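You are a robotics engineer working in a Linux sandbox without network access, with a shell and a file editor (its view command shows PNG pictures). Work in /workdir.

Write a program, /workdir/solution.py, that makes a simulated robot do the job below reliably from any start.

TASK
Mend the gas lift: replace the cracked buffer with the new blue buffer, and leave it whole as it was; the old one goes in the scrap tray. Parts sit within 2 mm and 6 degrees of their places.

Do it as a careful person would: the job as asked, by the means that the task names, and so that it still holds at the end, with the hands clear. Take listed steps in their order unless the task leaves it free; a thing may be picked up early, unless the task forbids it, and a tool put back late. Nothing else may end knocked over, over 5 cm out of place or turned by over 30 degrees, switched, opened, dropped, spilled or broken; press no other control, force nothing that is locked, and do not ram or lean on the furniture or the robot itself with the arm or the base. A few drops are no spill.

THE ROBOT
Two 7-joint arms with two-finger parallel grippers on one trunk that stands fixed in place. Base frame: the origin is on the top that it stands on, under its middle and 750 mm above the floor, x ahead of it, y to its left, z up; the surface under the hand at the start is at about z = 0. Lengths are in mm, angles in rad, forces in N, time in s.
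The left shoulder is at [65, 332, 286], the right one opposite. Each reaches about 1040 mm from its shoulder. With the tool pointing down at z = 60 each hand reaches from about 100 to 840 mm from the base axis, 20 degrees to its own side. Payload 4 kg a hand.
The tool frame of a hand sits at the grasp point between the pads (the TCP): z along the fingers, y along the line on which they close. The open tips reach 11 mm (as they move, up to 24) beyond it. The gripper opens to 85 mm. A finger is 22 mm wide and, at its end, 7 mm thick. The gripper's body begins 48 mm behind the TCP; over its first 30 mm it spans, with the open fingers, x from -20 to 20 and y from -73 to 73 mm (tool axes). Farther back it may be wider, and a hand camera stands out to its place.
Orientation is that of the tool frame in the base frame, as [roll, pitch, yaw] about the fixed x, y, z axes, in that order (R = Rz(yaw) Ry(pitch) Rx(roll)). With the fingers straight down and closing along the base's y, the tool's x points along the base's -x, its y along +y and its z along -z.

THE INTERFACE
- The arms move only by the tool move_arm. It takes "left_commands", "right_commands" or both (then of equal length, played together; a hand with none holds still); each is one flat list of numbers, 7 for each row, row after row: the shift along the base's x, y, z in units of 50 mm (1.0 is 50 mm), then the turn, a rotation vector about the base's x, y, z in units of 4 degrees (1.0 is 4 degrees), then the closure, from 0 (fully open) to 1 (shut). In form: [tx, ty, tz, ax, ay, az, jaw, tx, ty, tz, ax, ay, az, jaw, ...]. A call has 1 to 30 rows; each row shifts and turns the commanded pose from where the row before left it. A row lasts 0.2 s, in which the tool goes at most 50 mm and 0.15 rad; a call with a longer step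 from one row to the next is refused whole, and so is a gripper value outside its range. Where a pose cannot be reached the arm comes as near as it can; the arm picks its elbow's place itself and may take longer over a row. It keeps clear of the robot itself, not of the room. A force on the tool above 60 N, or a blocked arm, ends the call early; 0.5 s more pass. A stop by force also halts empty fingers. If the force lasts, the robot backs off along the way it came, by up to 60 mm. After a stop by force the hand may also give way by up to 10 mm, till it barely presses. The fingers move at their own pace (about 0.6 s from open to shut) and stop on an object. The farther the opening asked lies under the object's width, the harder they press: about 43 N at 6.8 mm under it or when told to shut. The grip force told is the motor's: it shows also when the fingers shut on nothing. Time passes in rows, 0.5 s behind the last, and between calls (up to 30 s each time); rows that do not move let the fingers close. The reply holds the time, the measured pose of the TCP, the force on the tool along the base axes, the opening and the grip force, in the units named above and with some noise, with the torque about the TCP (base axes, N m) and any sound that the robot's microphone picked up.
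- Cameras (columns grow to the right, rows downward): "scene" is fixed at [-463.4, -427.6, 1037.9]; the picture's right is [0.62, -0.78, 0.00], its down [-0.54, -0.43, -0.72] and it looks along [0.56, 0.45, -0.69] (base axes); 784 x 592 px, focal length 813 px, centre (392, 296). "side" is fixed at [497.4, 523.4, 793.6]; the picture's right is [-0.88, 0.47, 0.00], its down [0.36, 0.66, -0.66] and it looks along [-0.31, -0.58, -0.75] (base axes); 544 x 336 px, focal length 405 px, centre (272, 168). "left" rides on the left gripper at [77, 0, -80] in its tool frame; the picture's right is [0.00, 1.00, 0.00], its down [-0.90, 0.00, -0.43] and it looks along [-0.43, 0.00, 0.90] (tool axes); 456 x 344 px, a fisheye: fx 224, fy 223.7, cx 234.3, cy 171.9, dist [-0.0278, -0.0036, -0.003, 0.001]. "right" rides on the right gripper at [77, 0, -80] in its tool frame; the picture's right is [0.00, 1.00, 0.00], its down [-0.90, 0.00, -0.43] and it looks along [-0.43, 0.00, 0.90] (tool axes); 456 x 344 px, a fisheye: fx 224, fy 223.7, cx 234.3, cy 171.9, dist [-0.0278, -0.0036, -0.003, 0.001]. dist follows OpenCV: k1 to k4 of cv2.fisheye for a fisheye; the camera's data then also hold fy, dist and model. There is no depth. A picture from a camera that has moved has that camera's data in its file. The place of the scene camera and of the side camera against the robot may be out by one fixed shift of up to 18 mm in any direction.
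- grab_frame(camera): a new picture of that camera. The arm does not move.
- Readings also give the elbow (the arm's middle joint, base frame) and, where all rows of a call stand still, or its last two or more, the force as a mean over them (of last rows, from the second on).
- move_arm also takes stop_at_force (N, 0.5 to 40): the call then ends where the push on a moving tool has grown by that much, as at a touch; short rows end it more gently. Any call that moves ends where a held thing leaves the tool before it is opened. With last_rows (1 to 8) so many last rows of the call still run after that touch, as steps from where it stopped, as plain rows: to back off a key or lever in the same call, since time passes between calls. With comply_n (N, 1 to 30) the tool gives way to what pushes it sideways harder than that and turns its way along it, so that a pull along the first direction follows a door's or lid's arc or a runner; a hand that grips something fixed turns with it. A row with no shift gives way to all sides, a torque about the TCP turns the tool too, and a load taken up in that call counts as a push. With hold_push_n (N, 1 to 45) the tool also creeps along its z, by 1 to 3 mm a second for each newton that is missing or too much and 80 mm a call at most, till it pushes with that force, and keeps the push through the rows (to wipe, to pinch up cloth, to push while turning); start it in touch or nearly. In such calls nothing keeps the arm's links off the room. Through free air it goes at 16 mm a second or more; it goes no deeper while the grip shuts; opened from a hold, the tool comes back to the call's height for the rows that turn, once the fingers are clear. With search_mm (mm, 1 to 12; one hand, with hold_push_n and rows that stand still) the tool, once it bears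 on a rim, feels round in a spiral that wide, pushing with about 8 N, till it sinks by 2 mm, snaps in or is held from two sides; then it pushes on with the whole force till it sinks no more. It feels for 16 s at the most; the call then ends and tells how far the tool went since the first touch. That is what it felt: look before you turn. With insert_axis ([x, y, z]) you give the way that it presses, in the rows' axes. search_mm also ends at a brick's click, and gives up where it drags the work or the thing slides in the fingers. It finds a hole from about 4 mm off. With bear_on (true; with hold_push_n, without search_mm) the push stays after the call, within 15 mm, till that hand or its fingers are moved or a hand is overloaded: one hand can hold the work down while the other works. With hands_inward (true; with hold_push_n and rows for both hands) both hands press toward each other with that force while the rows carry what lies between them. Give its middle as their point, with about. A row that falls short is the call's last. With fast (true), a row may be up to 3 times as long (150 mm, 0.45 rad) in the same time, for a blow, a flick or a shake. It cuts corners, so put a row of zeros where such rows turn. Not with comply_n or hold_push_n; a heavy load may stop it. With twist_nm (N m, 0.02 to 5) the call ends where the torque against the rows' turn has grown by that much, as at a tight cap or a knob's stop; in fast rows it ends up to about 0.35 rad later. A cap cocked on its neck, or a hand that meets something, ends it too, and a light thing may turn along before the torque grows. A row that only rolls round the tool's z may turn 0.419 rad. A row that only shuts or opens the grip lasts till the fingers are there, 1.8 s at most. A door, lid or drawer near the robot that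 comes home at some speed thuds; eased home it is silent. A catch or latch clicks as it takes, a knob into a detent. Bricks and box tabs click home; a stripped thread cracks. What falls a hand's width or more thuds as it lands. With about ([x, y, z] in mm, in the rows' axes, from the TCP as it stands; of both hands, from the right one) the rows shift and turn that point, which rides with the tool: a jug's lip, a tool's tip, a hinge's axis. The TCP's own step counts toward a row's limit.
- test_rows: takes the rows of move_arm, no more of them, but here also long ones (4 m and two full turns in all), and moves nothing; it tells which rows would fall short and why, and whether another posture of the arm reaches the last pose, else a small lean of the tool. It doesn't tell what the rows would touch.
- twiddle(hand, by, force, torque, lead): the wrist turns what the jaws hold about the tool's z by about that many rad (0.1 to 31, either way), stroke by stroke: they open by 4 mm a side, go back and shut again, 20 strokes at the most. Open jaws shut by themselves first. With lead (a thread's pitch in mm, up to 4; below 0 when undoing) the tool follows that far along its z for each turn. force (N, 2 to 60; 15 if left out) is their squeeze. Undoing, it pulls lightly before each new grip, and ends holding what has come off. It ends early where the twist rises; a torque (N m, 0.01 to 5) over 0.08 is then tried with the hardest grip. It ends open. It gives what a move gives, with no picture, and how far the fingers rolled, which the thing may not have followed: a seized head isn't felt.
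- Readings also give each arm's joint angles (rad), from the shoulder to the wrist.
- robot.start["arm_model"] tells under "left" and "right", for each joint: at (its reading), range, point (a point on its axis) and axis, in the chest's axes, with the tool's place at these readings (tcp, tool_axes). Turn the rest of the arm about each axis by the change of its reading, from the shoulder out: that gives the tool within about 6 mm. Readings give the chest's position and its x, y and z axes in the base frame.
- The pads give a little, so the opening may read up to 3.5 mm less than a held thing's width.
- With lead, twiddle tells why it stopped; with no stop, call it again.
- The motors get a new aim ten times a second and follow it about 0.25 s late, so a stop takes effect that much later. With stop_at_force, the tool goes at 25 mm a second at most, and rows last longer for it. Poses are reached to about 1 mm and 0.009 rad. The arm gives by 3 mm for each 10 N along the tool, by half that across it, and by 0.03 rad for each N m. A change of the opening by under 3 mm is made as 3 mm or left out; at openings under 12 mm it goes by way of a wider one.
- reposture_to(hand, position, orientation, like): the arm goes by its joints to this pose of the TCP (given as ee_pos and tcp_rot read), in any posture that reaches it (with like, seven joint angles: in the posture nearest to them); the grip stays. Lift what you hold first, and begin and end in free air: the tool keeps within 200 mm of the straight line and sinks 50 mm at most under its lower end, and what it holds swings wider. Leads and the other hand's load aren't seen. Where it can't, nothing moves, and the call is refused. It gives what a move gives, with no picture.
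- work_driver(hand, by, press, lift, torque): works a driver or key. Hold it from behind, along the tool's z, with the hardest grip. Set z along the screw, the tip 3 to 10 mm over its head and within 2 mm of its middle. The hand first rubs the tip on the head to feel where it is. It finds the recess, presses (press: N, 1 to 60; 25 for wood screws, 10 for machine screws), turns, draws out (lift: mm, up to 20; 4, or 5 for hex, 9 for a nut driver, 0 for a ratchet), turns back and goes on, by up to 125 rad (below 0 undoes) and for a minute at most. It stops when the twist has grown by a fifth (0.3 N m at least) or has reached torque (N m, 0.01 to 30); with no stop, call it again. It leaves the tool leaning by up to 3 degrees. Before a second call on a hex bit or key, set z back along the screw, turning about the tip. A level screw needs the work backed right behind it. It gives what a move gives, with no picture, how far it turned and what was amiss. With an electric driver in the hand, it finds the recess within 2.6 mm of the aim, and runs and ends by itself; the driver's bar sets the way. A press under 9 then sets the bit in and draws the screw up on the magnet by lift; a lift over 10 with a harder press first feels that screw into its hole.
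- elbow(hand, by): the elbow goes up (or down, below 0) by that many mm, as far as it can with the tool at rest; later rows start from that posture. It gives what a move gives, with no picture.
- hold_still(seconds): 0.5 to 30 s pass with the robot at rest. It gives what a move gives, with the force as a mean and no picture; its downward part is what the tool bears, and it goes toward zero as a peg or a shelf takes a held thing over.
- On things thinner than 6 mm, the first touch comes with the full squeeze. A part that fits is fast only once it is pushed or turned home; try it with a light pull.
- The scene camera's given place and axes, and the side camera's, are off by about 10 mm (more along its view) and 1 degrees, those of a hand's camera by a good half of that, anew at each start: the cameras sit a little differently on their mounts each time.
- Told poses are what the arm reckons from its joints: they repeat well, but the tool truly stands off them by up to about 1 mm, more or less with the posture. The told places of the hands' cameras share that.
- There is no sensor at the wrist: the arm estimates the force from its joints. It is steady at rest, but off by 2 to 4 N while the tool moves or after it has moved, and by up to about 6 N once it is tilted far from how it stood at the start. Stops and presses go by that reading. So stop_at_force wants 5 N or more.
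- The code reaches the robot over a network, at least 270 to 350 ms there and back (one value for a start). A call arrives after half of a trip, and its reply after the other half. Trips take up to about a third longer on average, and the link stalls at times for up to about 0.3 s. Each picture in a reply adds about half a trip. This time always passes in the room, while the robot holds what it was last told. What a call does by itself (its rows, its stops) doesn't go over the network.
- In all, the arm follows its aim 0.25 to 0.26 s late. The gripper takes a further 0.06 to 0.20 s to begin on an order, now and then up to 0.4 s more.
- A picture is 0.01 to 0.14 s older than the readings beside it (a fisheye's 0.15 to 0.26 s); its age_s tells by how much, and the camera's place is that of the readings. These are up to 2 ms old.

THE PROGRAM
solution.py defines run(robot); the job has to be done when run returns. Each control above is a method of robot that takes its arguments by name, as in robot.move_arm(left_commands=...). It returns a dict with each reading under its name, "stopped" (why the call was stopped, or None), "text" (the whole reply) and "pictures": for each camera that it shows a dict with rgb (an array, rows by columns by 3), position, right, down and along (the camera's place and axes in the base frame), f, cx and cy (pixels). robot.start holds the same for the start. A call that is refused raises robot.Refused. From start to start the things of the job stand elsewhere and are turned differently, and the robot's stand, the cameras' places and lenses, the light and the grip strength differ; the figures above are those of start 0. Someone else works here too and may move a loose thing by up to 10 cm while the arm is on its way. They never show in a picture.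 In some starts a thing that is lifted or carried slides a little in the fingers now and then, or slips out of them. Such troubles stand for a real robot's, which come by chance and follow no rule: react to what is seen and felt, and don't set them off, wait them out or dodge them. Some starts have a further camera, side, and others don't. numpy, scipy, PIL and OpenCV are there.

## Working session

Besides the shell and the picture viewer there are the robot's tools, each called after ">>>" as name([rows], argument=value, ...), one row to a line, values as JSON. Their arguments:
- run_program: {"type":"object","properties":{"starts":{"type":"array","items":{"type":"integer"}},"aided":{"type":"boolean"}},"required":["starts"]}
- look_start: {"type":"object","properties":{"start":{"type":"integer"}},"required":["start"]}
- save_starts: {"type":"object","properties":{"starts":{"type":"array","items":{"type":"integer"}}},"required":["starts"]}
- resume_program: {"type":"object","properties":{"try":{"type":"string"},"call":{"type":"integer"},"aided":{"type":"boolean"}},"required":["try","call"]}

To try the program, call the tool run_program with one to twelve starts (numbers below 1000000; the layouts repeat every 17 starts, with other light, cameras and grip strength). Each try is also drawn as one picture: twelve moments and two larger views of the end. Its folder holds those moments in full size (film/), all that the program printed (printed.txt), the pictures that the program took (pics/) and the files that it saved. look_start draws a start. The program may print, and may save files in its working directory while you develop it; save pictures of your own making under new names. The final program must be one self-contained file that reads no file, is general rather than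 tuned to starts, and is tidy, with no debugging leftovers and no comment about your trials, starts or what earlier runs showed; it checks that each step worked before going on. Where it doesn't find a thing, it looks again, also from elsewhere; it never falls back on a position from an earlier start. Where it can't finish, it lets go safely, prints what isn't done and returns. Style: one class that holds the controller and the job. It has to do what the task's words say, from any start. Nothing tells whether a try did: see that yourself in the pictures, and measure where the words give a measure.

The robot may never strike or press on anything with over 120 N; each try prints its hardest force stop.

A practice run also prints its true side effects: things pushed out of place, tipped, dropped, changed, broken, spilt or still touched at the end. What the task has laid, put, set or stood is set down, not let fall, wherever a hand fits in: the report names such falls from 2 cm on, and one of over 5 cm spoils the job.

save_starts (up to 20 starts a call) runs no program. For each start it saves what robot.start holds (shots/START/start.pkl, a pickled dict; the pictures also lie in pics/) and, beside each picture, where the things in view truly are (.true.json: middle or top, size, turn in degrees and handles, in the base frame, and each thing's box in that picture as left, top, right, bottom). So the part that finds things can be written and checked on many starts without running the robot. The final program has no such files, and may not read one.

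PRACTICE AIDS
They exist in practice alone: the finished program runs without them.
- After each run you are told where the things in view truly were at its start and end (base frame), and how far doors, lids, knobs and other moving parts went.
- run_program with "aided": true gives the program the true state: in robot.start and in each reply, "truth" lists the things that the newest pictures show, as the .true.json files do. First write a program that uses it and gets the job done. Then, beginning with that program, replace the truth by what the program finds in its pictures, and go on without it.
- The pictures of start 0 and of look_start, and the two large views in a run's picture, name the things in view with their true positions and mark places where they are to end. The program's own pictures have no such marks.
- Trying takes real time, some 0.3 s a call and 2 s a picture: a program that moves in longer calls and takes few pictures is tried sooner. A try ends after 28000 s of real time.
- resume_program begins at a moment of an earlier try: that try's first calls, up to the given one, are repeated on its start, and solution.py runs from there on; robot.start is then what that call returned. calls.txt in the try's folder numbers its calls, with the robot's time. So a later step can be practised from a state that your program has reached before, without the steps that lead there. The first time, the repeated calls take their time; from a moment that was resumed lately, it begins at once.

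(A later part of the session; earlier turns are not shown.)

```bash
cd /workdir && cat devtail.py && cat build.py && cat edlib.py && cat lg.sh && cat pdrop.py && cat p10.py && cat p14.py && cat off.py && ls runs | tail -30
```

```text
import pickle
np.set_printoptions(precision=2, suppress=True, linewidth=200)
class _Counting:
    def __init__(self, robot):
        self.inner, self.calls, self.start, self.Refused = robot, 0, robot.start, robot.Refused
    def __getattr__(self, name):
        def call(**kw):
            self.calls += 1
            return getattr(self.inner, name)(**kw)
        return call
class _Dev(GasLiftRepair):
    n = 0
    def __init__(self, robot):
        super().__init__(_Counting(robot))
    def dev(self, *a):
        def f(x):
            if isinstance(x, (float, np.floating)): return '%.2f' % x
            if isinstance(x, np.ndarray): return '[' + ' '.join('%.2f' % v for v in x.ravel()) + ']'
            if isinstance(x, tuple): return ' '.join(f(v) for v in x)
            if isinstance(x, dict): return ' '.join(k + ' ' + f(v) for k, v in x.items())
            return str(x)
        with open('log.txt', 'a') as o: o.write('%.0f c%d p%d ' % (self.reading['time_s'], self.robot.calls, self.n) + ' '.join(f(x) for x in a) + '\n')
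    def dev_picture(self):
        self.n += 1
        with open('poses.txt', 'a') as o: o.write(repr((self.n, self.hand, self.mount.tolist(), self.aim.tolist(), float(self.hang), self.held.name if self.held else None, self.read('joint angles'), self.read('elbow'))) + '\n')
    def dev_text(self):
        for l in self.reading['text'].split('\n'):
            if not l.startswith(('left_', 'right_', 'chest', 'time_s', 'left joints', 'right joints', 'stops so far')) and 'as much as was asked' not in l and l.strip(): self.dev('TEXT', l[:160])
    def dev_save(self):
        if not getattr(self, 'saved', False):
            pickle.dump(({k: v for k, v in dict(self.robot.start).items() if k != 'pictures'}, self.views), open('first.pkl', 'wb'))
            self.saved = True
        with open('states.pkl', 'ab') as o:
            pickle.dump((self.robot.calls, {k: (dict(v) if k == 'reading' else v) for k, v in vars(self).items() if k not in ('robot', 'views', 'saved', 'n', 'until', 'holds', 'table')}), o)
    def next_step(self):
        self.dev_save(); step = super().next_step()
        self.dev('STEP', step[0].name if step else None)
        return step
    def truth(self, *names):
        r = self.robot.grab_frame(camera=self.hand); self.dev_picture()
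        return [(t['name'], t.get('centre'), t.get('tilt')) for t in r.get('truth', []) if any(n in t['name'] for n in names)]
def resume(robot, folder, call, cls=None):
    cls = cls or _Dev; j = cls.__new__(cls); j.robot = _Counting(robot); j.robot.calls = call
    j.robot.start, j.views = pickle.load(open(f'/workdir/runs/{folder}/first.pkl', 'rb'))
    with open(f'/workdir/runs/{folder}/states.pkl', 'rb') as f:
        while True:
            c, state = pickle.load(f)
            if c == call: break
    vars(j).update(state)
    return upgrade(j)
def run(robot):
    j = _Dev(robot); j.run(); j.dev('END')
def upgrade(j):
    """Bring a state pickled by an older version up to date."""
    j.slabs = j.stand, j.board, j.tray
    for slab, floor in zip(j.slabs, (PLATE_TOP, BOARD_TOP, TRAY_FLOOR)): slab.floor = floor
    j.random = np.random.default_rng(0); j.grip = getattr(j, 'grip', None)
    for p in j.parts:
        for k, v in dict(axis=UP, stray=False, effort=0, bore=PARTS[p.name][2]).items(): vars(p).setdefault(k, v)
    if not getattr(j, 'table', None): j.map_table()
    return j
import sys
src=open('core.py').read()
if sys.argv[1:]==['final']:
    out=''.join(l for l in src.splitlines(True) if not l.rstrip().endswith('#D'))
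else:
    out=src+open('devtail.py').read()+(open(sys.argv[1]).read() if sys.argv[1:] else '')
compile(out,'solution.py','exec'); open('solution.py','w').write(out)
s=open('core.py').read()
def rep(a,b):
    global s
    assert s.count(a)==1,(s.count(a),a)
    s=s.replace(a,b)
def between(a,b,new):
    global s
    i=s.index(a); k=s.index(b,i)
    s=s[:i]+new+s[k:]
def save():
    open('core.py','w').write(s)
grep -v "track\|peg \[\|sites\|lifted\|STEP\|guesses\|calibration\|rod offset\| arm \| fold \|survey" $1/log.txt | sed 's/\.\([0-9]\)[0-9]/.\1/g; s/\.0\b//g' | cut -c1-${2:-200}
NAMES={'new buffer':'blue buffer','cracked buffer':'cracked buffer','cap':'retaining cap','tube':'outer tube','bearing':'ball bearing'}
class _Spy(_Counting):
    truth=()
    def __getattr__(self,name):
        def call(**kw):
            self.calls+=1; r=getattr(self.inner,name)(**kw)
            if name=='grab_frame': self.truth=r.get('truth',[])
            return r
        return call
class _Drop(_Dev):
    drop=None; until=None
    def spy(self):
        c=self.robot.calls; st=self.robot.start; self.robot=_Spy(self.robot.inner); self.robot.calls=c; self.robot.start=st
    def told(self,part): return [(np.round(t['centre'],1).tolist(),t['tilt']) for t in self.robot.truth if t['name']==NAMES.get(part.name,'thrust washer')]
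    def examine(self,part,site):
        super().examine(part,site)
        self.dev('EXAM',part.name,self.where(site),'->',*((self.middle(part),part.axis) if part.site else (None,)),'TRUE',self.told(part))
    def wants_drop(self,part): return False
    def travel(self,goal,gently=False):
        if self.held and self.wants_drop(self.held):
            way=self.steps(self.route(self.aim,goal,self.hang),35)+[goal]*3
            k=int(self.random.uniform(.1,.8)*len(way)); way=way[:k+5]
            if len(way)>30: self.play(way[:-30]); k-=len(way)-30; way=way[-30:]
            rows=self.rows(way)
            for r in rows[max(k-1,0):]: r[6]=1-(self.grip.width+12)/85
            self.drive(rows+[[0]*6+self.rows([self.aim])[0][6:]]*0); self.aim=way[-1].copy(); self.axes=tool_axes(self.aim); self.follow_tool()
            self.set_jaws(*[self.opening]*5); self.dev('DROP',self.held.name,way[min(k+1,len(way)-1)]); self.check_grip()
        super().travel(goal,gently)
    def next_step(self):
        if self.until and self.until(): return None
        return super().next_step()
    def settled(self): return not self.held and all(p.site and not p.stray and not self.is_tipped(p) and not self.is_flat(p,p.site) for p in self.parts)
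NAMES={'new buffer':'blue buffer','cracked buffer':'cracked buffer','cap':'retaining cap','tube':'outer tube','bearing':'ball bearing'}
class _Spy(_Counting):
    truth=()
    def __getattr__(self,name):
        def call(**kw):
            self.calls+=1; r=getattr(self.inner,name)(**kw)
            if name=='grab_frame': self.truth=r.get('truth',[])
            return r
        return call
class _Drop(_Dev):
    drop=None; until=None
    def spy(self):
        c=self.robot.calls; st=self.robot.start; self.robot=_Spy(self.robot.inner); self.robot.calls=c; self.robot.start=st
    def told(self,part): return [(np.round(t['centre'],1).tolist(),t['tilt']) for t in self.robot.truth if t['name']==NAMES.get(part.name,'thrust washer')]
    def examine(self,part,site):
        super().examine(part,site)
        self.dev('EXAM',part.name,self.where(site),'->',*((self.middle(part),part.axis) if part.site else (None,)),'TRUE',self.told(part))
    def wants_drop(self,part): return False
    def travel(self,goal,gently=False):
        if self.held and self.wants_drop(self.held):
            way=self.steps(self.route(self.aim,goal,self.hang),35)+[goal]*3
            k=int(self.random.uniform(.1,.8)*len(way)); way=way[:k+5]
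            if len(way)>30: self.play(way[:-30]); k-=len(way)-30; way=way[-30:]
            rows=self.rows(way)
            for r in rows[max(k-1,0):]: r[6]=1-(self.grip.width+12)/85
            self.drive(rows+[[0]*6+self.rows([self.aim])[0][6:]]*0); self.aim=way[-1].copy(); self.axes=tool_axes(self.aim); self.follow_tool()
            self.set_jaws(*[self.opening]*5); self.dev('DROP',self.held.name,way[min(k+1,len(way)-1)]); self.check_grip()
        super().travel(goal,gently)
    def next_step(self):
        if self.until and self.until(): return None
        return super().next_step()
    def settled(self): return not self.held and all(p.site and not p.stray and not self.is_tipped(p) and not self.is_flat(p,p.site) for p in self.parts)
import json,glob
def run(robot):
    P=robot.start['pictures']; best=None
    for s,call in {0:230,1:184,2:225,3:232,4:232,5:223,7:213,8:204,10:231,12:238,15:230}.items():
        k=resume(robot,f'033_start{s}',call,_Drop)
        d=np.linalg.norm(np.array(k.read('ee_pos'))+tool_axes(k.aim)@[77,0,-80]-P[k.hand]['position']) if k.hand in P else 999
        if best is None or d<best[0]: best=d,k,s
    d,j,s=best; j.spy(); j.dev('START',s,d)
    T=[t for t in json.load(open(f'/workdir/runs/033_start{s}/truth.json'))]
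    for p in j.parts:
        if p.site is None:
            t=next((t for t in T if t['name']==NAMES.get(p.name,'thrust washer') and t['centre'][2]>-5),None)
            p.leads=[j.ground(np.array(t['centre'][:2]))] if t else []
            if t: T.remove(t); p.site=p.leads[0]
    j.until=lambda: False
    for p in (j.tube,j.cap,j.old_buffer,j.new_buffer,j.parts[4],j.parts[1],j.parts[3],j.parts[5]):
        if not p.leads: continue
        p.site=None; p.leads=[]
        def step():
            j.dev_save()
            if j.held: return p,lambda: j.carry(p,j.parking(p))
            if p.site is None: return p,lambda: j.find(p)
            if p.stray or j.is_tipped(p) or j.is_flat(p,p.site): return p,lambda: j.carry(p,j.parking(p))
        j.__class__.next_step=lambda self: step()
        p.effort=15
        try: j.mend(); j.dev('RECOVERED',p.name,p.effort-15)
        except RuntimeError as e: j.dev('FAILED',e); j.give_up(); p.site=p.site or j.site(None,(900,900),0)
def run(robot):
    j=resume(robot,'043_start34',107); b=j.parts[4]; j.opening=15.; j.reading=robot.start
    j.aim=np.r_[j.read('ee_pos'),-.3,0]; j.follow_tool()
    def where(label):
        T={}
        for cam in (j.hand,'scene'):
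            r=j.robot.grab_frame(camera=cam)
            for t in r.get('truth',[]):
                if 'centre' in t and t['centre'][2]>150 and abs(t['centre'][0]-309)<40: T[t['name']]=(t['centre'],t['tilt'],t['yaw'])
        j.dev('WHERE',label,j.aim,j.read('width'),j.read('force'),T)
    start=j.aim.copy(); start[2]=207.5
    where('resumed')
    j.play(j.steps([start+16*RISE],2)+[start+16*RISE]*2); where('lifted 16')
    j.robot.hold_still(seconds=10); where('waited')
    for attempt in range(2):
        j.play(j.steps([start+3*RISE],2)+[start+3*RISE]*2); j.set_jaws(25,25,25,33,33,33); j.play([start]*2); where('released')
        j.set_jaws(*np.repeat([28,24.5,21,15],[2,2,3,4]))
        j.play(j.steps([start+16*RISE],2)+[start+16*RISE]*2); where('lifted 16')
import glob, json, importlib.util, numpy as np, cv2, ast
from mont import mont
np.set_printoptions(precision=2, suppress=True, linewidth=200)
from core import *
def pics(run):
    F=sorted(f for f in glob.glob(f'runs/{run}/pics/*.png') if not f.split('/')[-1].startswith('000'))
    return F
import functools
@functools.lru_cache(None)
def cast(run,cam): return colour_cast({'rgb':cv2.imread(f'runs/{run}/pics/000_{cam}.png')[...,::-1]})
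def parts(): return {n:GasLiftRepair.part(n,*d) for n,d in PARTS.items()}
def load(run,n):
    P=[eval(l,{"np":np}) for l in open(f'runs/{run}/poses.txt')][n-1]
    f=pics(run)[n-1]; j=json.load(open(f[:-4]+'.json'))
    j['rgb']=cv2.imread(f)[...,::-1].copy(); v=as_view(j,cast(run,P[1]))
    v.tool=v.eye+v.axes@np.array([0,.9042*77-.4272*80,.4272*77+.9042*80])
    v=remounted(v,np.array(P[2])); v.aim=np.array(P[3]); v.hang=P[4]; v.held=P[5]; v.q=P[6]; v.elbow=P[7]
    return v
def crop(v,X,half=45,k=4,pts=None):
    im=cv2.resize(np.uint8(v.rgb.clip(0,255))[...,::-1],None,fx=k,fy=k,interpolation=cv2.INTER_CUBIC)
    if pts is not None:
        for a in project(v,pts): cv2.circle(im,tuple(((a+.5)*k-.5).round().astype(int)),1,(255,0,255),-1)
    im=cv2.copyMakeBorder(im,*[half*k]*4,cv2.BORDER_CONSTANT)
    x,y=(project(v,np.array(X,float))*k).astype(int); return im[max(y,0):y+2*half*k,max(x,0):x+2*half*k].copy()
def circ(xy,z,rims,n=32):
    return np.concatenate([at_height(np.array(xy)+r*heading(np.linspace(0,2*np.pi,n,endpoint=False)),z+h) for r,h,_ in rims])
035_start29
035_start8
035_start9
036_start0
036_start12
036_start3
037_start0
037_start12
037_start3
038_start12
039_start12
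039_start9
040_start12
041_start12
042_start12
043_start31
043_start32
043_start33
043_start34
043_start35
043_start36
043_start37
043_start38
043_start39
043_start40
043_start41
043_start42
044_start34
045_start34
046_start34
```

```bash
cd /workdir; sh lg.sh runs/043_start33 170 | head -150
```

```text
48 c34 p8 sight new buffer 9 [-0.3 -1.1] 0.6 1
48 c35 p8 plan cap 0 [289.3 -266.3 225.5 1 0] [464.5 -463.4 35.5 1 0]
54 c38 p9 sight cap seat [-0.2 -0.5] 0.5 1
62 c41 p9 grip cap 19.5 20.9 [0.4, -2, 0.1] [0.5 1 -0.2] [0, np.float64(0)]
66 c42 p9 TEXT heard: pop
74 c46 p10 in hand cap -1.1 -0.2 0.3 19.2
79 c48 p10 touch [0.1]
84 c51 p11 sight cap 9 [0.9 -1.3] 0.6 0.9
84 c52 p11 plan top washer 0 [289.2 -266.2 216.5 1 0] [408.5 -328.5 38.5 1 0]
91 c55 p12 sight top washer seat [0 0.5] 0.5 1
99 c58 p12 grip top washer 25.3 19.8 [-1.7, -0.4, 0.7] [0.2 0.7 0.4] [0, np.float64(-0.1796317609199898)]
108 c63 p13 in hand top washer -0.2 -0.1 0.3 25.3
114 c65 p13 touch [-6.1 0.9]
114 c65 p13 down 0 0.9 -6.1 [0.6, -2.2, -0.2]
118 c68 p14 sight top washer 18 [0.9 0] 0.4 1
118 c69 p14 plan tube 0 [289.4 -266.2 192 1 0] [465.4 -464.8 136 1 0]
124 c72 p15 sight tube seat [0.3 0.2] 0.7 1
141 c76 p15 grip tube 48.6 22.4 [-2, 0.5, 0] [0 0.4 0.2] [0, np.float64(-0.186367474738251)]
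153 c81 p16 in hand tube 0.9 -0.5 0.4 48.6
158 c83 p16 touch [0.7]
161 c84 p16 TEXT heard: thud
163 c86 p17 sight tube 9 [-0.9 0.3] 0.6 1
163 c87 p17 plan tube 0 [464.5 -464.4 136 1 0] [329.6 -506.6 127 1 0]
166 c90 p18 sight tube 9 [0.2 0.2] 0.6 1
175 c93 p18 grip tube 48.6 22.3 [-0.2, -2.2, 1.9] [0 0.1 -0] [0, np.float64(-0.2228154982891152)]
183 c98 p19 in hand tube 0.7 -0.4 0.3 48.6
188 c100 p19 touch [-0]
193 c103 p20 sight tube 0 [-0.4 -0.5] 0.6 1
198 c107 p21 sight upper washer 23 [-0.5 -0.1] 0.5 1
198 c108 p21 plan bearing 0 [289.3 -266.1 207.5 1 0] [552.8 -361.3 34.5 1 0]
205 c111 p22 sight bearing seat [0.2 0.4] 0.3 0.8
214 c114 p22 grip bearing 21.1 20.9 [0.7, -2, -0.5] [-0.2 0.8 -0.2] [0, np.float64(-0.2592635218399795)]
224 c119 p23 in hand bearing 0.1 -0.1 0.3 21.1
230 c121 p23 touch [-0.2]
234 c124 p24 sight bearing 9 [0 -0.9] 0.4 0.8
234 c125 p24 plan lower washer 0 [289.3 -266.1 199.5 1 0] [497.7 -319.7 37.5 1 0]
241 c128 p25 sight lower washer seat [0.7 0.7] 0.3 0.9
250 c131 p25 grip lower washer 25.3 23.7 [2.3, -1.4, -0.2] [0.1 0.6 -0.2] [0, np.float64(-0.2228154982891152)]
260 c136 p26 in hand lower washer 1.3 -0.2 0.3 25.3
266 c138 p26 touch [-7.1 -0.1]
266 c138 p26 down 0 -0.1 -7.1 [0.3, -1.1, -0.3]
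271 c141 p27 sight lower washer 18 [-0.9 -0.7] 0.3 1
271 c142 p27 plan cracked buffer 2.5 [287.7 -268.5 191.3 1 -0.1] [184.2 -162.5 33.3 3.7 -0.1]
278 c145 p28 sight cracked buffer seat [-0.2 -0.7] 0.3 0.8
287 c148 p28 grip cracked buffer 21.8 23.5 [-0.9, 1.3, 0.5] [0.4 0.9 -0] [0, np.float64(-0.2592635218399795)]
302 c154 p29 in hand cracked buffer 0.1 -0.3 0.4 21.8
309 c156 p29 touch [0.1]
314 c159 p30 sight cracked buffer 4 [5 7.9] 0.5 1
314 c160 p30 plan new buffer 0.7 [488.4 -374.7 37 2.4 0] [289.3 -265.9 190 1 0]
322 c163 p31 sight new buffer 9 [-0.7 0.7] 0.6 1
330 c166 p31 grip new buffer 19.8 19.2 [0.3, -0.6, -1.3] [-0.1 0.7 0.1] [0, np.float64(-0.220629081238425)]
340 c171 p32 in hand new buffer 0 -0.4 0.3 19.8
349 c173 p32 touch [-46.9 0.1]
349 c173 p32 down 0 0.1 -46.9 [0, -0.9, -0.4]
354 c176 p33 sight new buffer seat [0.9 -0.7] 0.3 0.8
354 c177 p33 plan lower washer 0 [496.4 -320.7 37.5 1 0] [289 -266.4 199.5 1 0]
361 c180 p34 sight lower washer 18 [0.2 0] 0.3 1
369 c183 p34 grip lower washer 25.6 23.3 [0.6, -1.1, -0.2] [0.1 0.3 0.4] [0, np.float64(-0.2819946406368707)]
379 c188 p35 in hand lower washer 0.6 -0.2 0.3 25.3
387 c190 p35 touch [-28.5 0.5]
387 c190 p35 down 0 0.5 -28.5 [-0.3, 0, 0.8]
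392 c193 p36 sight lower washer seat [-0.2 0] 0.3 0.9
392 c194 p36 plan bearing 0 [553 -362.7 34.5 1 0] [289.3 -266.1 207.5 1 0]
398 c197 p37 sight bearing 9 [-0.2 0.4] 0.4 0.8
406 c200 p37 grip bearing 21.1 20.2 [-0.2, -1.4, -0.2] [-0.1 0.7 0.1] [0, np.float64(-0.220629081238425)]
416 c205 p38 in hand bearing 0.9 -0.5 0.3 21.1
421 c207 p38 touch [-2.2 24.8]
425 c208 p38 touch [-26.9 0.1]
425 c208 p38 down 0 0.1 -26.9 [2.8, 1.4, 2.3]
430 c211 p39 sight bearing seat [0.6 0.1] 0.2 0.7
430 c212 p39 plan upper washer 0 [465.3 -465.6 43.3 1 0] [289 -265.9 208.3 1 0]
437 c215 p40 sight upper washer 23 [-1.4 0.6] 0.4 1
445 c218 p40 grip upper washer 25.3 19.9 [-1, -1.8, -0.4] [0.7 0.3 0.1] [0, np.float64(-0.2819946406368707)]
454 c223 p41 in hand upper washer -0.3 -0.4 0.3 25.3
460 c225 p41 touch [-5.2 15.8]
463 c226 p41 touch [-20.2 0.8]
463 c226 p41 down 0 0.8 -20.2 [2, 0.1, 1.5]
468 c229 p42 sight upper washer seat [0.2 0] 0.4 1
468 c230 p42 plan tube 0 [329.2 -507.1 127 1 0] [289.3 -266.1 192 1 0]
474 c233 p43 sight tube 0 [0.2 -0.3] 0.6 1
482 c236 p43 grip tube 48.6 22.2 [1.1, -1.3, -0.4] [0.4 0.7 0.2] [0, np.float64(-0.3389796099888624)]
492 c241 p44 in hand tube 0.1 -0.2 0.4 48.3
506 c244 p44 touch [-18.7 0.3]
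506 c244 p44 down 0 0.3 -18.7 [0.8, -0.8, -4.2]
513 c247 p45 sight tube seat [-0.4 -0.4] 0.6 1
513 c248 p45 plan top washer 0 [410.6 -329.2 38.5 1 0] [289.1 -266.3 216.5 1 0]
519 c251 p46 sight top washer 18 [-0.4 0] 0.4 1
527 c254 p46 grip top washer 25.3 20.1 [0.3, -2.2, -1] [0 0.7 0.3] [0, np.float64(-0.248154973920338)]
536 c259 p47 in hand top washer 0 -0.4 0.3 25.3
542 c261 p47 touch [-12.8 0.2]
542 c261 p47 down 0 0.2 -12.8 [0, -1.5, 0.8]
547 c264 p48 sight top washer seat [-0.2 0] 0.6 1
547 c265 p48 plan cap 0 [465.5 -465.1 35.5 1 0] [289.1 -266.1 225.5 1 0]
554 c268 p49 sight cap 9 [0.2 -0.2] 0.6 1
562 c271 p49 grip cap 19.2 19.9 [-1.5, -1, 1.6] [0.3 0.4 -0.2] [0, np.float64(-0.372059776630596)]
574 c276 p50 in hand cap -0.7 -0.9 0.3 19.2
579 c278 p50 touch [-2.4 7.6]
582 c279 p50 touch [-9 1]
582 c279 p50 down 0 1 -9 [0, -1.5, -0.2]
586 c282 p51 sight cap seat [0.2 0.2] 0.5 1
594 c287 p52 touch [1 0]
594 c287 p52 cap top 1
597 c288 p52 TEXT heard: snap
597 c288 p52 pressed -25.8 [-12.5, -7.6, 46.6]
599 c289 p52 ASTRAY [0 0 8.1 0 0]
604 c292 p52 END
```

```bash
cd /workdir && for r in 044_start34 045_start34 046_start34; do echo == $r; grep -v track runs/$r/log.txt | cut -c1-420; done; sh lg.sh runs/043_start32 170 | sed -n 20,60p
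```

```text
== 044_start34
198 c107 p0 sites [195.61 -94.35 276.23 -111.70 278.38 -176.66] 0.00
198 c108 p0 plan bearing 0.00 [308.32 57.32 207.50 -0.30 0.00] [195.61 -94.35 34.50 -0.30 0.00]
== 045_start34
198 c107 p0 sites [195.61 -94.35 276.23 -111.70 278.38 -176.66] 0.00
198 c108 p0 plan bearing 0.00 [308.32 57.32 207.50 -0.30 0.00] [195.61 -94.35 34.50 -0.30 0.00]
210 c115 p1 WHERE down 207.50 33.60 [-1.1, -1.0, 0.4] thrust washer [309.0, 57.0, 181.0] 0 ball bearing [309.0, 57.0, 185.0] 0 cracked buffer [309.0, 57.0, 171.0] 0
218 c119 p1 WHERE lifted 16 223.50 21.10 [0.0, 0.0, -0.2] thrust washer [309.0, 57.0, 181.0] 0 ball bearing [309.0, 58.0, 201.0] 0 cracked buffer [309.0, 57.0, 171.0] 0
218 c122 p1 WHERE waited 223.50 21.10 [0.0, 0.0, -0.2] thrust washer [309.0, 57.0, 181.0] 0 ball bearing [309.0, 58.0, 201.0] 0 cracked buffer [309.0, 57.0, 171.0] 0
237 c127 p1 WHERE released 207.50 33.60 [-1.3, 0.5, 0.9] thrust washer [309.0, 57.0, 181.0] 0 ball bearing [309.0, 58.0, 185.0] 0 cracked buffer [309.0, 57.0, 171.0] 0
244 c131 p1 WHERE lifted 16 223.50 21.10 [-0.6, 0.6, -1.1] thrust washer [309.0, 57.0, 181.0] 0 ball bearing [309.0, 58.0, 201.0] 0 cracked buffer [309.0, 57.0, 171.0] 0
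244 c134 p1 WHERE waited 223.50 21.10 [-0.6, 0.6, -1.1] thrust washer [309.0, 57.0, 181.0] 0 ball bearing [309.0, 58.0, 202.0] 0 cracked buffer [309.0, 57.0, 171.0] 0
263 c139 p1 WHERE released 207.50 33.60 [-1.4, -0.6, 0.3] thrust washer [309.0, 57.0, 181.0] 0 ball bearing [309.0, 58.0, 185.0] 0 cracked buffer [309.0, 57.0, 171.0] 0
271 c143 p1 WHERE lifted 16 223.50 21.10 [-0.3, 0.4, -0.5] thrust washer [309.0, 57.0, 181.0] 0 ball bearing [309.0, 58.0, 201.0] 0 cracked buffer [309.0, 57.0, 171.0] 0
271 c146 p1 WHERE waited 223.50 21.10 [-0.3, 0.4, -0.5] thrust washer [309.0, 57.0, 181.0] 0 ball bearing [309.0, 58.0, 201.0] 0 cracked buffer [309.0, 57.0, 171.0] 0
290 c151 p1 WHERE released 207.50 33.60 [0.0, 1.3, 0.7] thrust washer [309.0, 57.0, 181.0] 0 ball bearing [309.0, 58.0, 185.0] 0 cracked buffer [309.0, 57.0, 171.0] 0
== 046_start34
216 c109 p0 WHERE resumed [308.20 57.50 224.10 -0.30 0.00] 21.10 [0.4, 0.7, -1.1] thrust washer [309.0, 57.0, 197.0] 0 -93.00 ball bearing [309.0, 57.0, 201.0] 0 -93.00 cracked buffer [309.0, 57.0, 187.0] 0 -93.00
218 c112 p0 WHERE lifted 16 [308.20 57.50 223.50 -0.30 0.00] 21.10 [0.6, 0.3, -1.0] thrust washer [309.0, 57.0, 196.0] 0 -93.00 ball bearing [309.0, 57.0, 200.0] 0 -93.00 cracked buffer [309.0, 57.0, 186.0] 0 -93.00
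218 c115 p0 WHERE waited [308.20 57.50 223.50 -0.30 0.00] 21.10 [0.6, 0.3, -1.0] thrust washer [309.0, 57.0, 181.0] 0 -93.00 ball bearing [309.0, 57.0, 200.0] 0 -93.00 cracked buffer [309.0, 57.0, 171.0] 0 -93.00
237 c120 p0 WHERE released [308.20 57.50 207.50 -0.30 0.00] 33.60 [-0.2, -0.5, 0.5] thrust washer [309.0, 57.0, 181.0] 0 -93.00 ball bearing [309.0, 57.0, 185.0] 0 -92.00 cracked buffer [309.0, 57.0, 171.0] 0 -93.00
245 c124 p0 WHERE lifted 16 [308.20 57.50 223.50 -0.30 0.00] 21.10 [-0.4, -0.4, -1.6] thrust washer [309.0, 57.0, 197.0] 0 -92.00 ball bearing [309.0, 57.0, 201.0] 0 -92.00 cracked buffer [309.0, 57.0, 171.0] 0 -93.00
252 c129 p0 WHERE released [308.20 57.50 207.50 -0.30 0.00] 33.60 [-1.3, 0.1, 1.2] thrust washer [309.0, 58.0, 181.0] 0 -93.00 ball bearing [309.0, 58.0, 185.0] 0 -93.00 cracked buffer [309.0, 57.0, 171.0] 0 -93.00
259 c133 p0 WHERE lifted 16 [308.20 57.50 223.50 -0.30 0.00] 21.10 [-1.0, -0.7, -0.4] thrust washer [309.0, 58.0, 181.0] 0 -93.00 ball bearing [309.0, 57.0, 201.0] 0 -93.00 cracked buffer [309.0, 57.0, 171.0] 0 -93.00
145 c84 p16 grip tube 48.8 26.7 [-1.2, 0.9, 0.1] [-0.8 -0 -0.4] [0, np.float64(0)]
155 c89 p17 in hand tube -2.8 0.9 0.3 48.3
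160 c91 p17 touch [4.2]
161 c92 p17 touch [4.2]
164 c93 p17 TEXT heard: thud
166 c95 p18 sight tube 9 [5.2 -2.8] 0.5 1
166 c96 p18 plan tube 0 [236.5 -77.1 136 -0.3 0] [182.4 82.2 127 -0.3 0]
169 c99 p19 sight tube 9 [0.4 0] 0.5 1
178 c102 p19 grip tube 48.3 25 [1.1, 0.5, 0.3] [-0.5 -0.1 -0.4] [0, np.float64(0.128474860809155)]
187 c107 p20 in hand tube -3.3 0.5 0.3 48.3
192 c109 p20 touch [3.6]
194 c110 p20 touch [3.6]
198 c113 p21 sight tube 0 [3.2 -1.3] 0.4 1
204 c117 p22 sight upper washer 23 [4.6 -2.7] 0.4 1
204 c118 p22 plan bearing 0 [343 82.4 207.5 -0.3 0] [345.7 -189.1 34.5 -0.3 0]
209 c121 p23 sight bearing seat [-0.6 0] 0.2 0.8
218 c124 p23 grip bearing 21.6 29.2 [0.9, 0.1, 1.3] [-0 -0 0.4] [0, np.float64(0.35694972161831)]
228 c128 p23 TEXT heard: thud
228 c129 p24 in hand bearing -0.5 0 0.3 21.6
231 c131 p24 touch [19.7]
232 c132 p24 touch [19.5]
232 c132 p24 MISHAP the bearing did not come down on free ground 21.6 [347 -191.2 54 -0.3 0]
238 c137 p26 plan bearing 0 None [344.9 -190.6 34.5 -0.3 0]
242 c140 p27 in hand bearing -5.5 0 0.2 21.6
245 c142 p27 touch [19.4]
247 c143 p27 touch [19.3]
247 c143 p27 MISHAP the bearing did not come down on free ground 21.1 [350.4 -192.1 53.8 -0.3 0]
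253 c148 p29 plan bearing 0 None [345 -190.6 34.5 -0.3 0]
256 c151 p30 in hand bearing 0 -0.1 0.3 21.1
260 c153 p30 touch [17.8]
263 c154 p30 touch [1.9]
265 c155 p30 touch [1.7]
272 c161 p31 sight bearing 9 [1.3 0.5] 0.3 0.7
272 c162 p31 plan lower washer 0 [342.6 87.1 199.5 -0.3 0] [290.2 -202 37.5 -0.3 0]
278 c165 p32 sight lower washer seat [-2.6 -2.6] 0 0.7
278 c165 p32 MISHAP the lower washer is not where it was 36.8 [342.6 88.3 256.5 -0.3 0]
285 c173 p35 sight lower washer seat [-3.2 1.5] 0.2 0.6
285 c174 p35 plan lower washer 0 [342.8 82.5 199.5 -0.3 0] [291 -202.6 37.5 -0.3 0]
288 c177 p36 sight lower washer seat [-2.4 -0.1] -0 0.8
288 c177 p36 MISHAP the lower washer is not where it was 36.8 [342.8 82.5 256.5 -0.3 0]
295 c185 p39 sight lower washer seat [-3.8 0.7] 0.2 0.6
```

```bash
cd /workdir && grep -H "slipped\|left the tool" runs/0[2-4]*/log.txt | grep -v "033_\|034_\|035_\|036_\|037_\|038_\|039_\|040_\|041_\|042_" | cut -c1-170; grep -h "grip bearing" runs/043*/log.txt | cut -c1-120
```

```text
runs/022_start4/log.txt:260 p1 TEXT stopped in row 7 (right hand): the held thing left the tool; the commanded pose is now the measured one
runs/023_start4/log.txt:260 p1 TEXT stopped in row 4 (right hand): the held thing left the tool; the commanded pose is now the measured one
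runs/023_start4/log.txt:289 p3 TEXT stopped in row 14 (right hand): the held thing left the tool; the commanded pose is now the measured one
runs/026_start0/log.txt:214 p21 TEXT stopped in row 12 (right hand): the held thing left the tool; the commanded pose is now the measured one
runs/026_start0/log.txt:214 p21 MISHAP the upper washer slipped out of the fingers 22.80 [314.20 96.40 260.30 -0.30 0.15]
runs/026_start1/log.txt:208 p21 TEXT stopped in row 3 (left hand): the held thing left the tool; the commanded pose is now the measured one
runs/026_start1/log.txt:208 p21 MISHAP the upper washer slipped out of the fingers 22.00 [161.20 -103.80 27.30 -0.21 0.15]
runs/026_start12/log.txt:266 p31 TEXT stopped in row 5 (right hand): the held thing left the tool; the commanded pose is now the measured one
runs/026_start12/log.txt:266 p31 MISHAP the upper washer slipped out of the fingers 22.70 [338.06 -613.20 30.40 0.90 0.15]
runs/026_start12/log.txt:313 p38 TEXT stopped in row 5 (right hand): the held thing left the tool; the commanded pose is now the measured one
runs/026_start12/log.txt:313 p38 MISHAP the upper washer slipped out of the fingers 22.40 [339.76 -614.74 29.50 0.90 0.15]
runs/026_start12/log.txt:338 p42 TEXT stopped in row 3 (right hand): the held thing left the tool; the commanded pose is now the measured one
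runs/026_start12/log.txt:338 p42 MISHAP the upper washer slipped out of the fingers 20.70 [340.91 -615.99 27.20 0.90 0.15]
runs/026_start13/log.txt:339 p42 TEXT stopped in row 23 (left hand): the held thing left the tool; the commanded pose is now the measured one
runs/026_start13/log.txt:339 p42 MISHAP the upper washer slipped out of the fingers 20.50 [272.10 127.29 127.70 -2.40 0.15]
runs/026_start15/log.txt:224 p21 TEXT stopped in row 22 (right hand): the held thing left the tool; the commanded pose is now the measured one
runs/026_start15/log.txt:224 p21 MISHAP the upper washer slipped out of the fingers 22.40 [352.10 -142.25 167.80 -0.30 0.15]
runs/026_start5/log.txt:224 p21 TEXT stopped in row 6 (right hand): the held thing left the tool; the commanded pose is now the measured one
runs/026_start5/log.txt:251 p25 TEXT stopped in row 5 (right hand): the held thing left the tool; the commanded pose is now the measured one
runs/026_start5/log.txt:251 p25 MISHAP the upper washer slipped out of the fingers 20.40 [354.13 120.86 30.00 -0.20 0.15]
runs/026_start5/log.txt:277 p29 TEXT stopped in row 6 (right hand): the held thing left the tool; the commanded pose is now the measured one
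runs/026_start5/log.txt:277 p29 MISHAP the upper washer slipped out of the fingers 20.40 [353.90 122.81 33.30 -0.20 0.15]
runs/026_start5/log.txt:304 p33 TEXT stopped in row 4 (right hand): the held thing left the tool; the commanded pose is now the measured one
runs/026_start5/log.txt:304 p33 MISHAP the upper washer slipped out of the fingers 22.90 [354.33 126.47 28.50 -0.20 0.15]
runs/026_start8/log.txt:216 p21 TEXT stopped in row 5 (right hand): the held thing left the tool; the commanded pose is now the measured one
runs/026_start8/log.txt:216 p21 MISHAP the upper washer slipped out of the fingers 22.50 [182.10 130.60 29.40 -0.20 0.15]
runs/027_start4/log.txt:177 c96 p18 TEXT stopped in row 5 (right hand): the held thing left the tool; the commanded pose is now the measured one
runs/028_start19/log.txt:451 c225 p42 TEXT stopped in row 15 (left hand): the held thing left the tool; the commanded pose is now the measured one
runs/028_start19/log.txt:451 c225 p42 MISHAP the bearing slipped out of the fingers 14.80 [207.30 201.90 261.60 -2.30 0.00]
runs/028_start20/log.txt:407 c204 p37 TEXT stopped in row 19 (left hand): the held thing left the tool; the commanded pose is now the measured one
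runs/028_start20/log.txt:407 c204 p37 MISHAP the bearing slipped out of the fingers 14.40 [243.26 -92.10 262.70 0.00 0.00]
runs/028_start21/log.txt:334 c173 p31 TEXT stopped in row 11 (right hand): the held thing left the tool; the commanded pose is now the measured one
runs/028_start21/log.txt:334 c173 p31 MISHAP the new buffer slipped out of the fingers 15.20 [440.70 -322.70 265.50 1.57 0.00]
runs/028_start23/log.txt:260 c134 p25 TEXT stopped in row 8 (right hand): the held thing left the tool; the commanded pose is now the measured one
runs/028_start23/log.txt:260 c134 p25 MISHAP the lower washer slipped out of the fingers 19.60 [319.78 106.50 215.70 -0.20 0.00]
runs/030_start0/log.txt:74 c45 p9 TEXT stopped in row 14 (right hand): the held thing left the tool; the commanded pose is now the measured one
runs/043_start35/log.txt:411 c208 p38 MISHAP the bearing slipped out of the fingers 10.10 [327.96 -81.95 255.26 -0.00 0.07]
runs/043_start36/log.txt:79 c45 p9 TEXT stopped in row 13 (left hand): the held thing left the tool; the commanded pose is now the measured one
runs/043_start36/log.txt:79 c45 p9 MISHAP the cap slipped out of the fingers 12.90 [149.90 0.70 263.90 -2.20 0.00]
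runs/043_start36/log.txt:505 c255 p47 TEXT stopped in row 13 (left hand): the held thing left the tool; the commanded pose is now the measured one
runs/043_start36/log.txt:505 c255 p47 MISHAP the bearing slipped out of the fingers 15.30 [224.85 288.53 262.00 -2.20 0.00]
runs/043_start36/log.txt:662 c373 p72 TEXT stopped in row 19 (left hand): the held thing left the tool; the commanded pose is now the measured one
runs/043_start36/log.txt:662 c373 p72 MISHAP the bearing slipped out of the fingers 14.70 [181.40 84.28 244.20 -2.20 0.00]
runs/043_start42/log.txt:231 c116 p22 TEXT stopped in row 7 (right hand): the held thing left the tool; the commanded pose is now the measured one
runs/043_start42/log.txt:231 c116 p22 MISHAP the bearing slipped out of the fingers 14.10 [346.70 110.99 262.70 -0.20 0.00]
215 c115 p22 grip bearing 21.60 23.10 [0.3, -0.6, -1.7] [-0.04 -0.35 -0.10] [0, np.float64(0.2004444550424845)]
420 c222 p43 grip bearing 21.60 24.30 [0.8, -1.9, 0.4] [0.00 -0.73 0.30] [0, np.float64(0.1998369851485174)]
450 c242 p46 grip bearing 21.60 23.60 [1.5, -1.6, 1.2] [-0.18 -0.72 -0.30] [0, np.float64(0.1992295152545503)]
218 c124 p23 grip bearing 21.60 29.20 [0.9, 0.1, 1.3] [-0.08 -0.09 0.40] [0, np.float64(0.325694972161831)]
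214 c114 p22 grip bearing 21.10 20.90 [0.7, -2.0, -0.5] [-0.26 0.82 -0.20] [0, np.float64(-0.25592635218399795)]
406 c200 p37 grip bearing 21.10 20.20 [-0.2, -1.4, -0.2] [-0.19 0.70 0.10] [0, np.float64(-0.2720629081238425)]
213 c114 p22 grip bearing 21.10 23.80 [-0.5, -0.5, 1.2] [0.38 0.09 -0.00] [0, np.float64(0.02441315193422432)]
214 c115 p22 grip bearing 21.20 43.70 [0.6, 0.1, -0.7] [-0.30 0.58 0.14] [0, np.float64(-0.19697370580419082)]
400 c202 p37 grip bearing 21.20 42.90 [0.2, -2.1, -0.5] [0.47 0.20 -0.16] [0, np.float64(0.0001592652916484073)]
308 c163 p32 grip bearing 21.30 33.70 [0.8, -2.3, 1.4] [1.21 0.01 -0.10] [0, np.float64(0.2799714823102484)]
497 c251 p47 grip bearing 21.30 32.80 [1.2, -1.1, 3.2] [0.93 0.52 -0.10] [0, np.float64(0.3033732690583756)]
652 c369 p72 grip bearing 20.10 20.60 [0.7, -1.2, 3.2] [0.41 -0.43 0.20] [0, np.float64(0.3033732690583756)]
685 c389 p76 grip bearing 19.50 19.10 [1.2, -2.0, 2.5] [0.10 0.19 -0.10] [0, np.float64(0.3033732690583756)]
717 c409 p79 grip bearing 19.50 19.30 [0.8, -1.1, 2.5] [0.93 -0.08 -0.50] [0, np.float64(0.2828898145259702)]
805 c444 p85 grip bearing 19.20 21.80 [0.9, -1.4, 3.1] [0.51 0.17 0.20] [0, np.float64(0.2828898145259702)]
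891 c480 p91 grip bearing 19.50 21.30 [1.6, -1.2, 1.5] [0.43 0.26 0.30] [0, np.float64(0.2828898145259702)]
223 c114 p22 grip bearing 21.20 23.00 [0.2, -0.8, 2.1] [-0.19 -0.08 -0.20] [0, np.float64(-0.20008145268666788)]
409 c199 p37 grip bearing 21.20 22.90 [-0.9, -0.2, 2.4] [-0.09 -0.18 0.10] [0, np.float64(-0.00018330587952484782)]
216 c114 p22 grip bearing 21.40 38.20 [2.8, 0.2, 0.1] [-0.81 -0.11 0.40] [0, np.float64(0.3431292117126876)]
405 c203 p37 grip bearing 21.40 40.10 [-0.3, -0.4, 1.1] [0.10 0.39 -0.40] [0, np.float64(0.44645350777930026)]
230 c122 p23 grip bearing 21.60 27.30 [0.6, -0.2, 1.0] [-0.05 0.12 -0.10] [0, np.float64(0.22025210518055205)]
419 c208 p38 grip bearing 21.10 30.30 [-0.2, 0.6, 2.0] [-0.39 -0.70 0.20] [0, np.float64(0.1823459524702637)]
212 c114 p22 grip bearing 22.00 34.60 [-0.7, 0.0, 4.0] [-0.09 0.36 -0.70] [0, np.float64(0.062286942544362185)]
397 c199 p37 grip bearing 22.00 29.60 [-1.2, -2.1, 2.4] [0.14 0.50 -0.20] [0, np.float64(0.0)]
226 c114 p22 grip bearing 21.70 41.80 [1.3, 1.2, -0.9] [-0.14 -0.51 0.50] [0, np.float64(0.0)]
270 c141 p28 grip bearing 22.00 36.60 [1.4, -0.4, 0.7] [-0.34 0.80 0.10] [0, np.float64(0.0)]
467 c232 p43 grip bearing 22.00 42.60 [-0.4, 0.9, 0.3] [0.06 0.24 0.60] [0, np.float64(-0.044172221167196296)]
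```

```bash
cd /workdir && cat mont.py; ls runs/046_start34/pics runs/045_start34/pics | head -60; python3 - <<'E'
import cv2,glob,numpy as np
F=sorted(glob.glob('runs/046_start34/pics/*right.png'))
print(F)
ims=[cv2.resize(cv2.imread(f)[130:300,150:320],None,fx=2.4,fy=2.4,interpolation=cv2.INTER_CUBIC) for f in F[:8]]
while len(ims)%4: ims.append(ims[0]*0)
cv2.imwrite('v/a.png',np.vstack([np.hstack(ims[i:i+4]) for i in range(0,len(ims),4)]))
E
```

```text
import sys, cv2, numpy as np
def mont(files, out, cols=3, scale=1.0, labels=None):
    ims=[cv2.imread(f) if isinstance(f,str) else f for f in files]
    ims=[cv2.resize(i,None,fx=scale,fy=scale,interpolation=cv2.INTER_CUBIC if scale>1 else cv2.INTER_AREA) for i in ims]
    h=max(i.shape[0] for i in ims); w=max(i.shape[1] for i in ims)
    rows=(len(ims)+cols-1)//cols
    M=np.zeros((rows*h,cols*w,3),np.uint8)
    for k,i in enumerate(ims):
        r,c=divmod(k,cols)
        M[r*h:r*h+i.shape[0],c*w:c*w+i.shape[1]]=i
        l=labels[k] if labels else (files[k][-28:] if isinstance(files[k],str) else str(k))
        cv2.putText(M,l,(c*w+3,r*h+14),0,0.45,(0,255,255),1)
    cv2.imwrite(out,M)
if __name__=='__main__':
    mont(sys.argv[4:],sys.argv[1],int(sys.argv[2]),float(sys.argv[3]))
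runs/045_start34/pics:
136_right.json
136_right.png
140_right.json
140_right.png
144_right.json
144_right.png
145_scene.json
145_scene.png
148_right.json
148_right.png
149_scene.json
149_scene.png
151_right.json
151_right.png
152_scene.json
152_scene.png
156_right.json
156_right.png
157_scene.json
157_scene.png
160_right.json
160_right.png
161_scene.json
161_scene.png
163_right.json
163_right.png
164_scene.json
164_scene.png
168_right.json
168_right.png
169_scene.json
169_scene.png
172_right.json
172_right.png
173_scene.json
173_scene.png
175_right.json
175_right.png
176_scene.json
176_scene.png
180_right.json
180_right.png
181_scene.json
181_scene.png

runs/046_start34/pics:
147_right.json
147_right.png
148_scene.json
148_scene.png
150_right.json
150_right.png
151_scene.json
151_scene.png
153_right.json
153_right.png
154_scene.json
154_scene.png
158_right.json
['runs/046_start34/pics/147_right.png', 'runs/046_start34/pics/150_right.png', 'runs/046_start34/pics/153_right.png', 'runs/046_start34/pics/158_right.png', 'runs/046_start34/pics/162_right.png', 'runs/046_start34/pics/167_right.png', 'runs/046_start34/pics/171_right.png']
```

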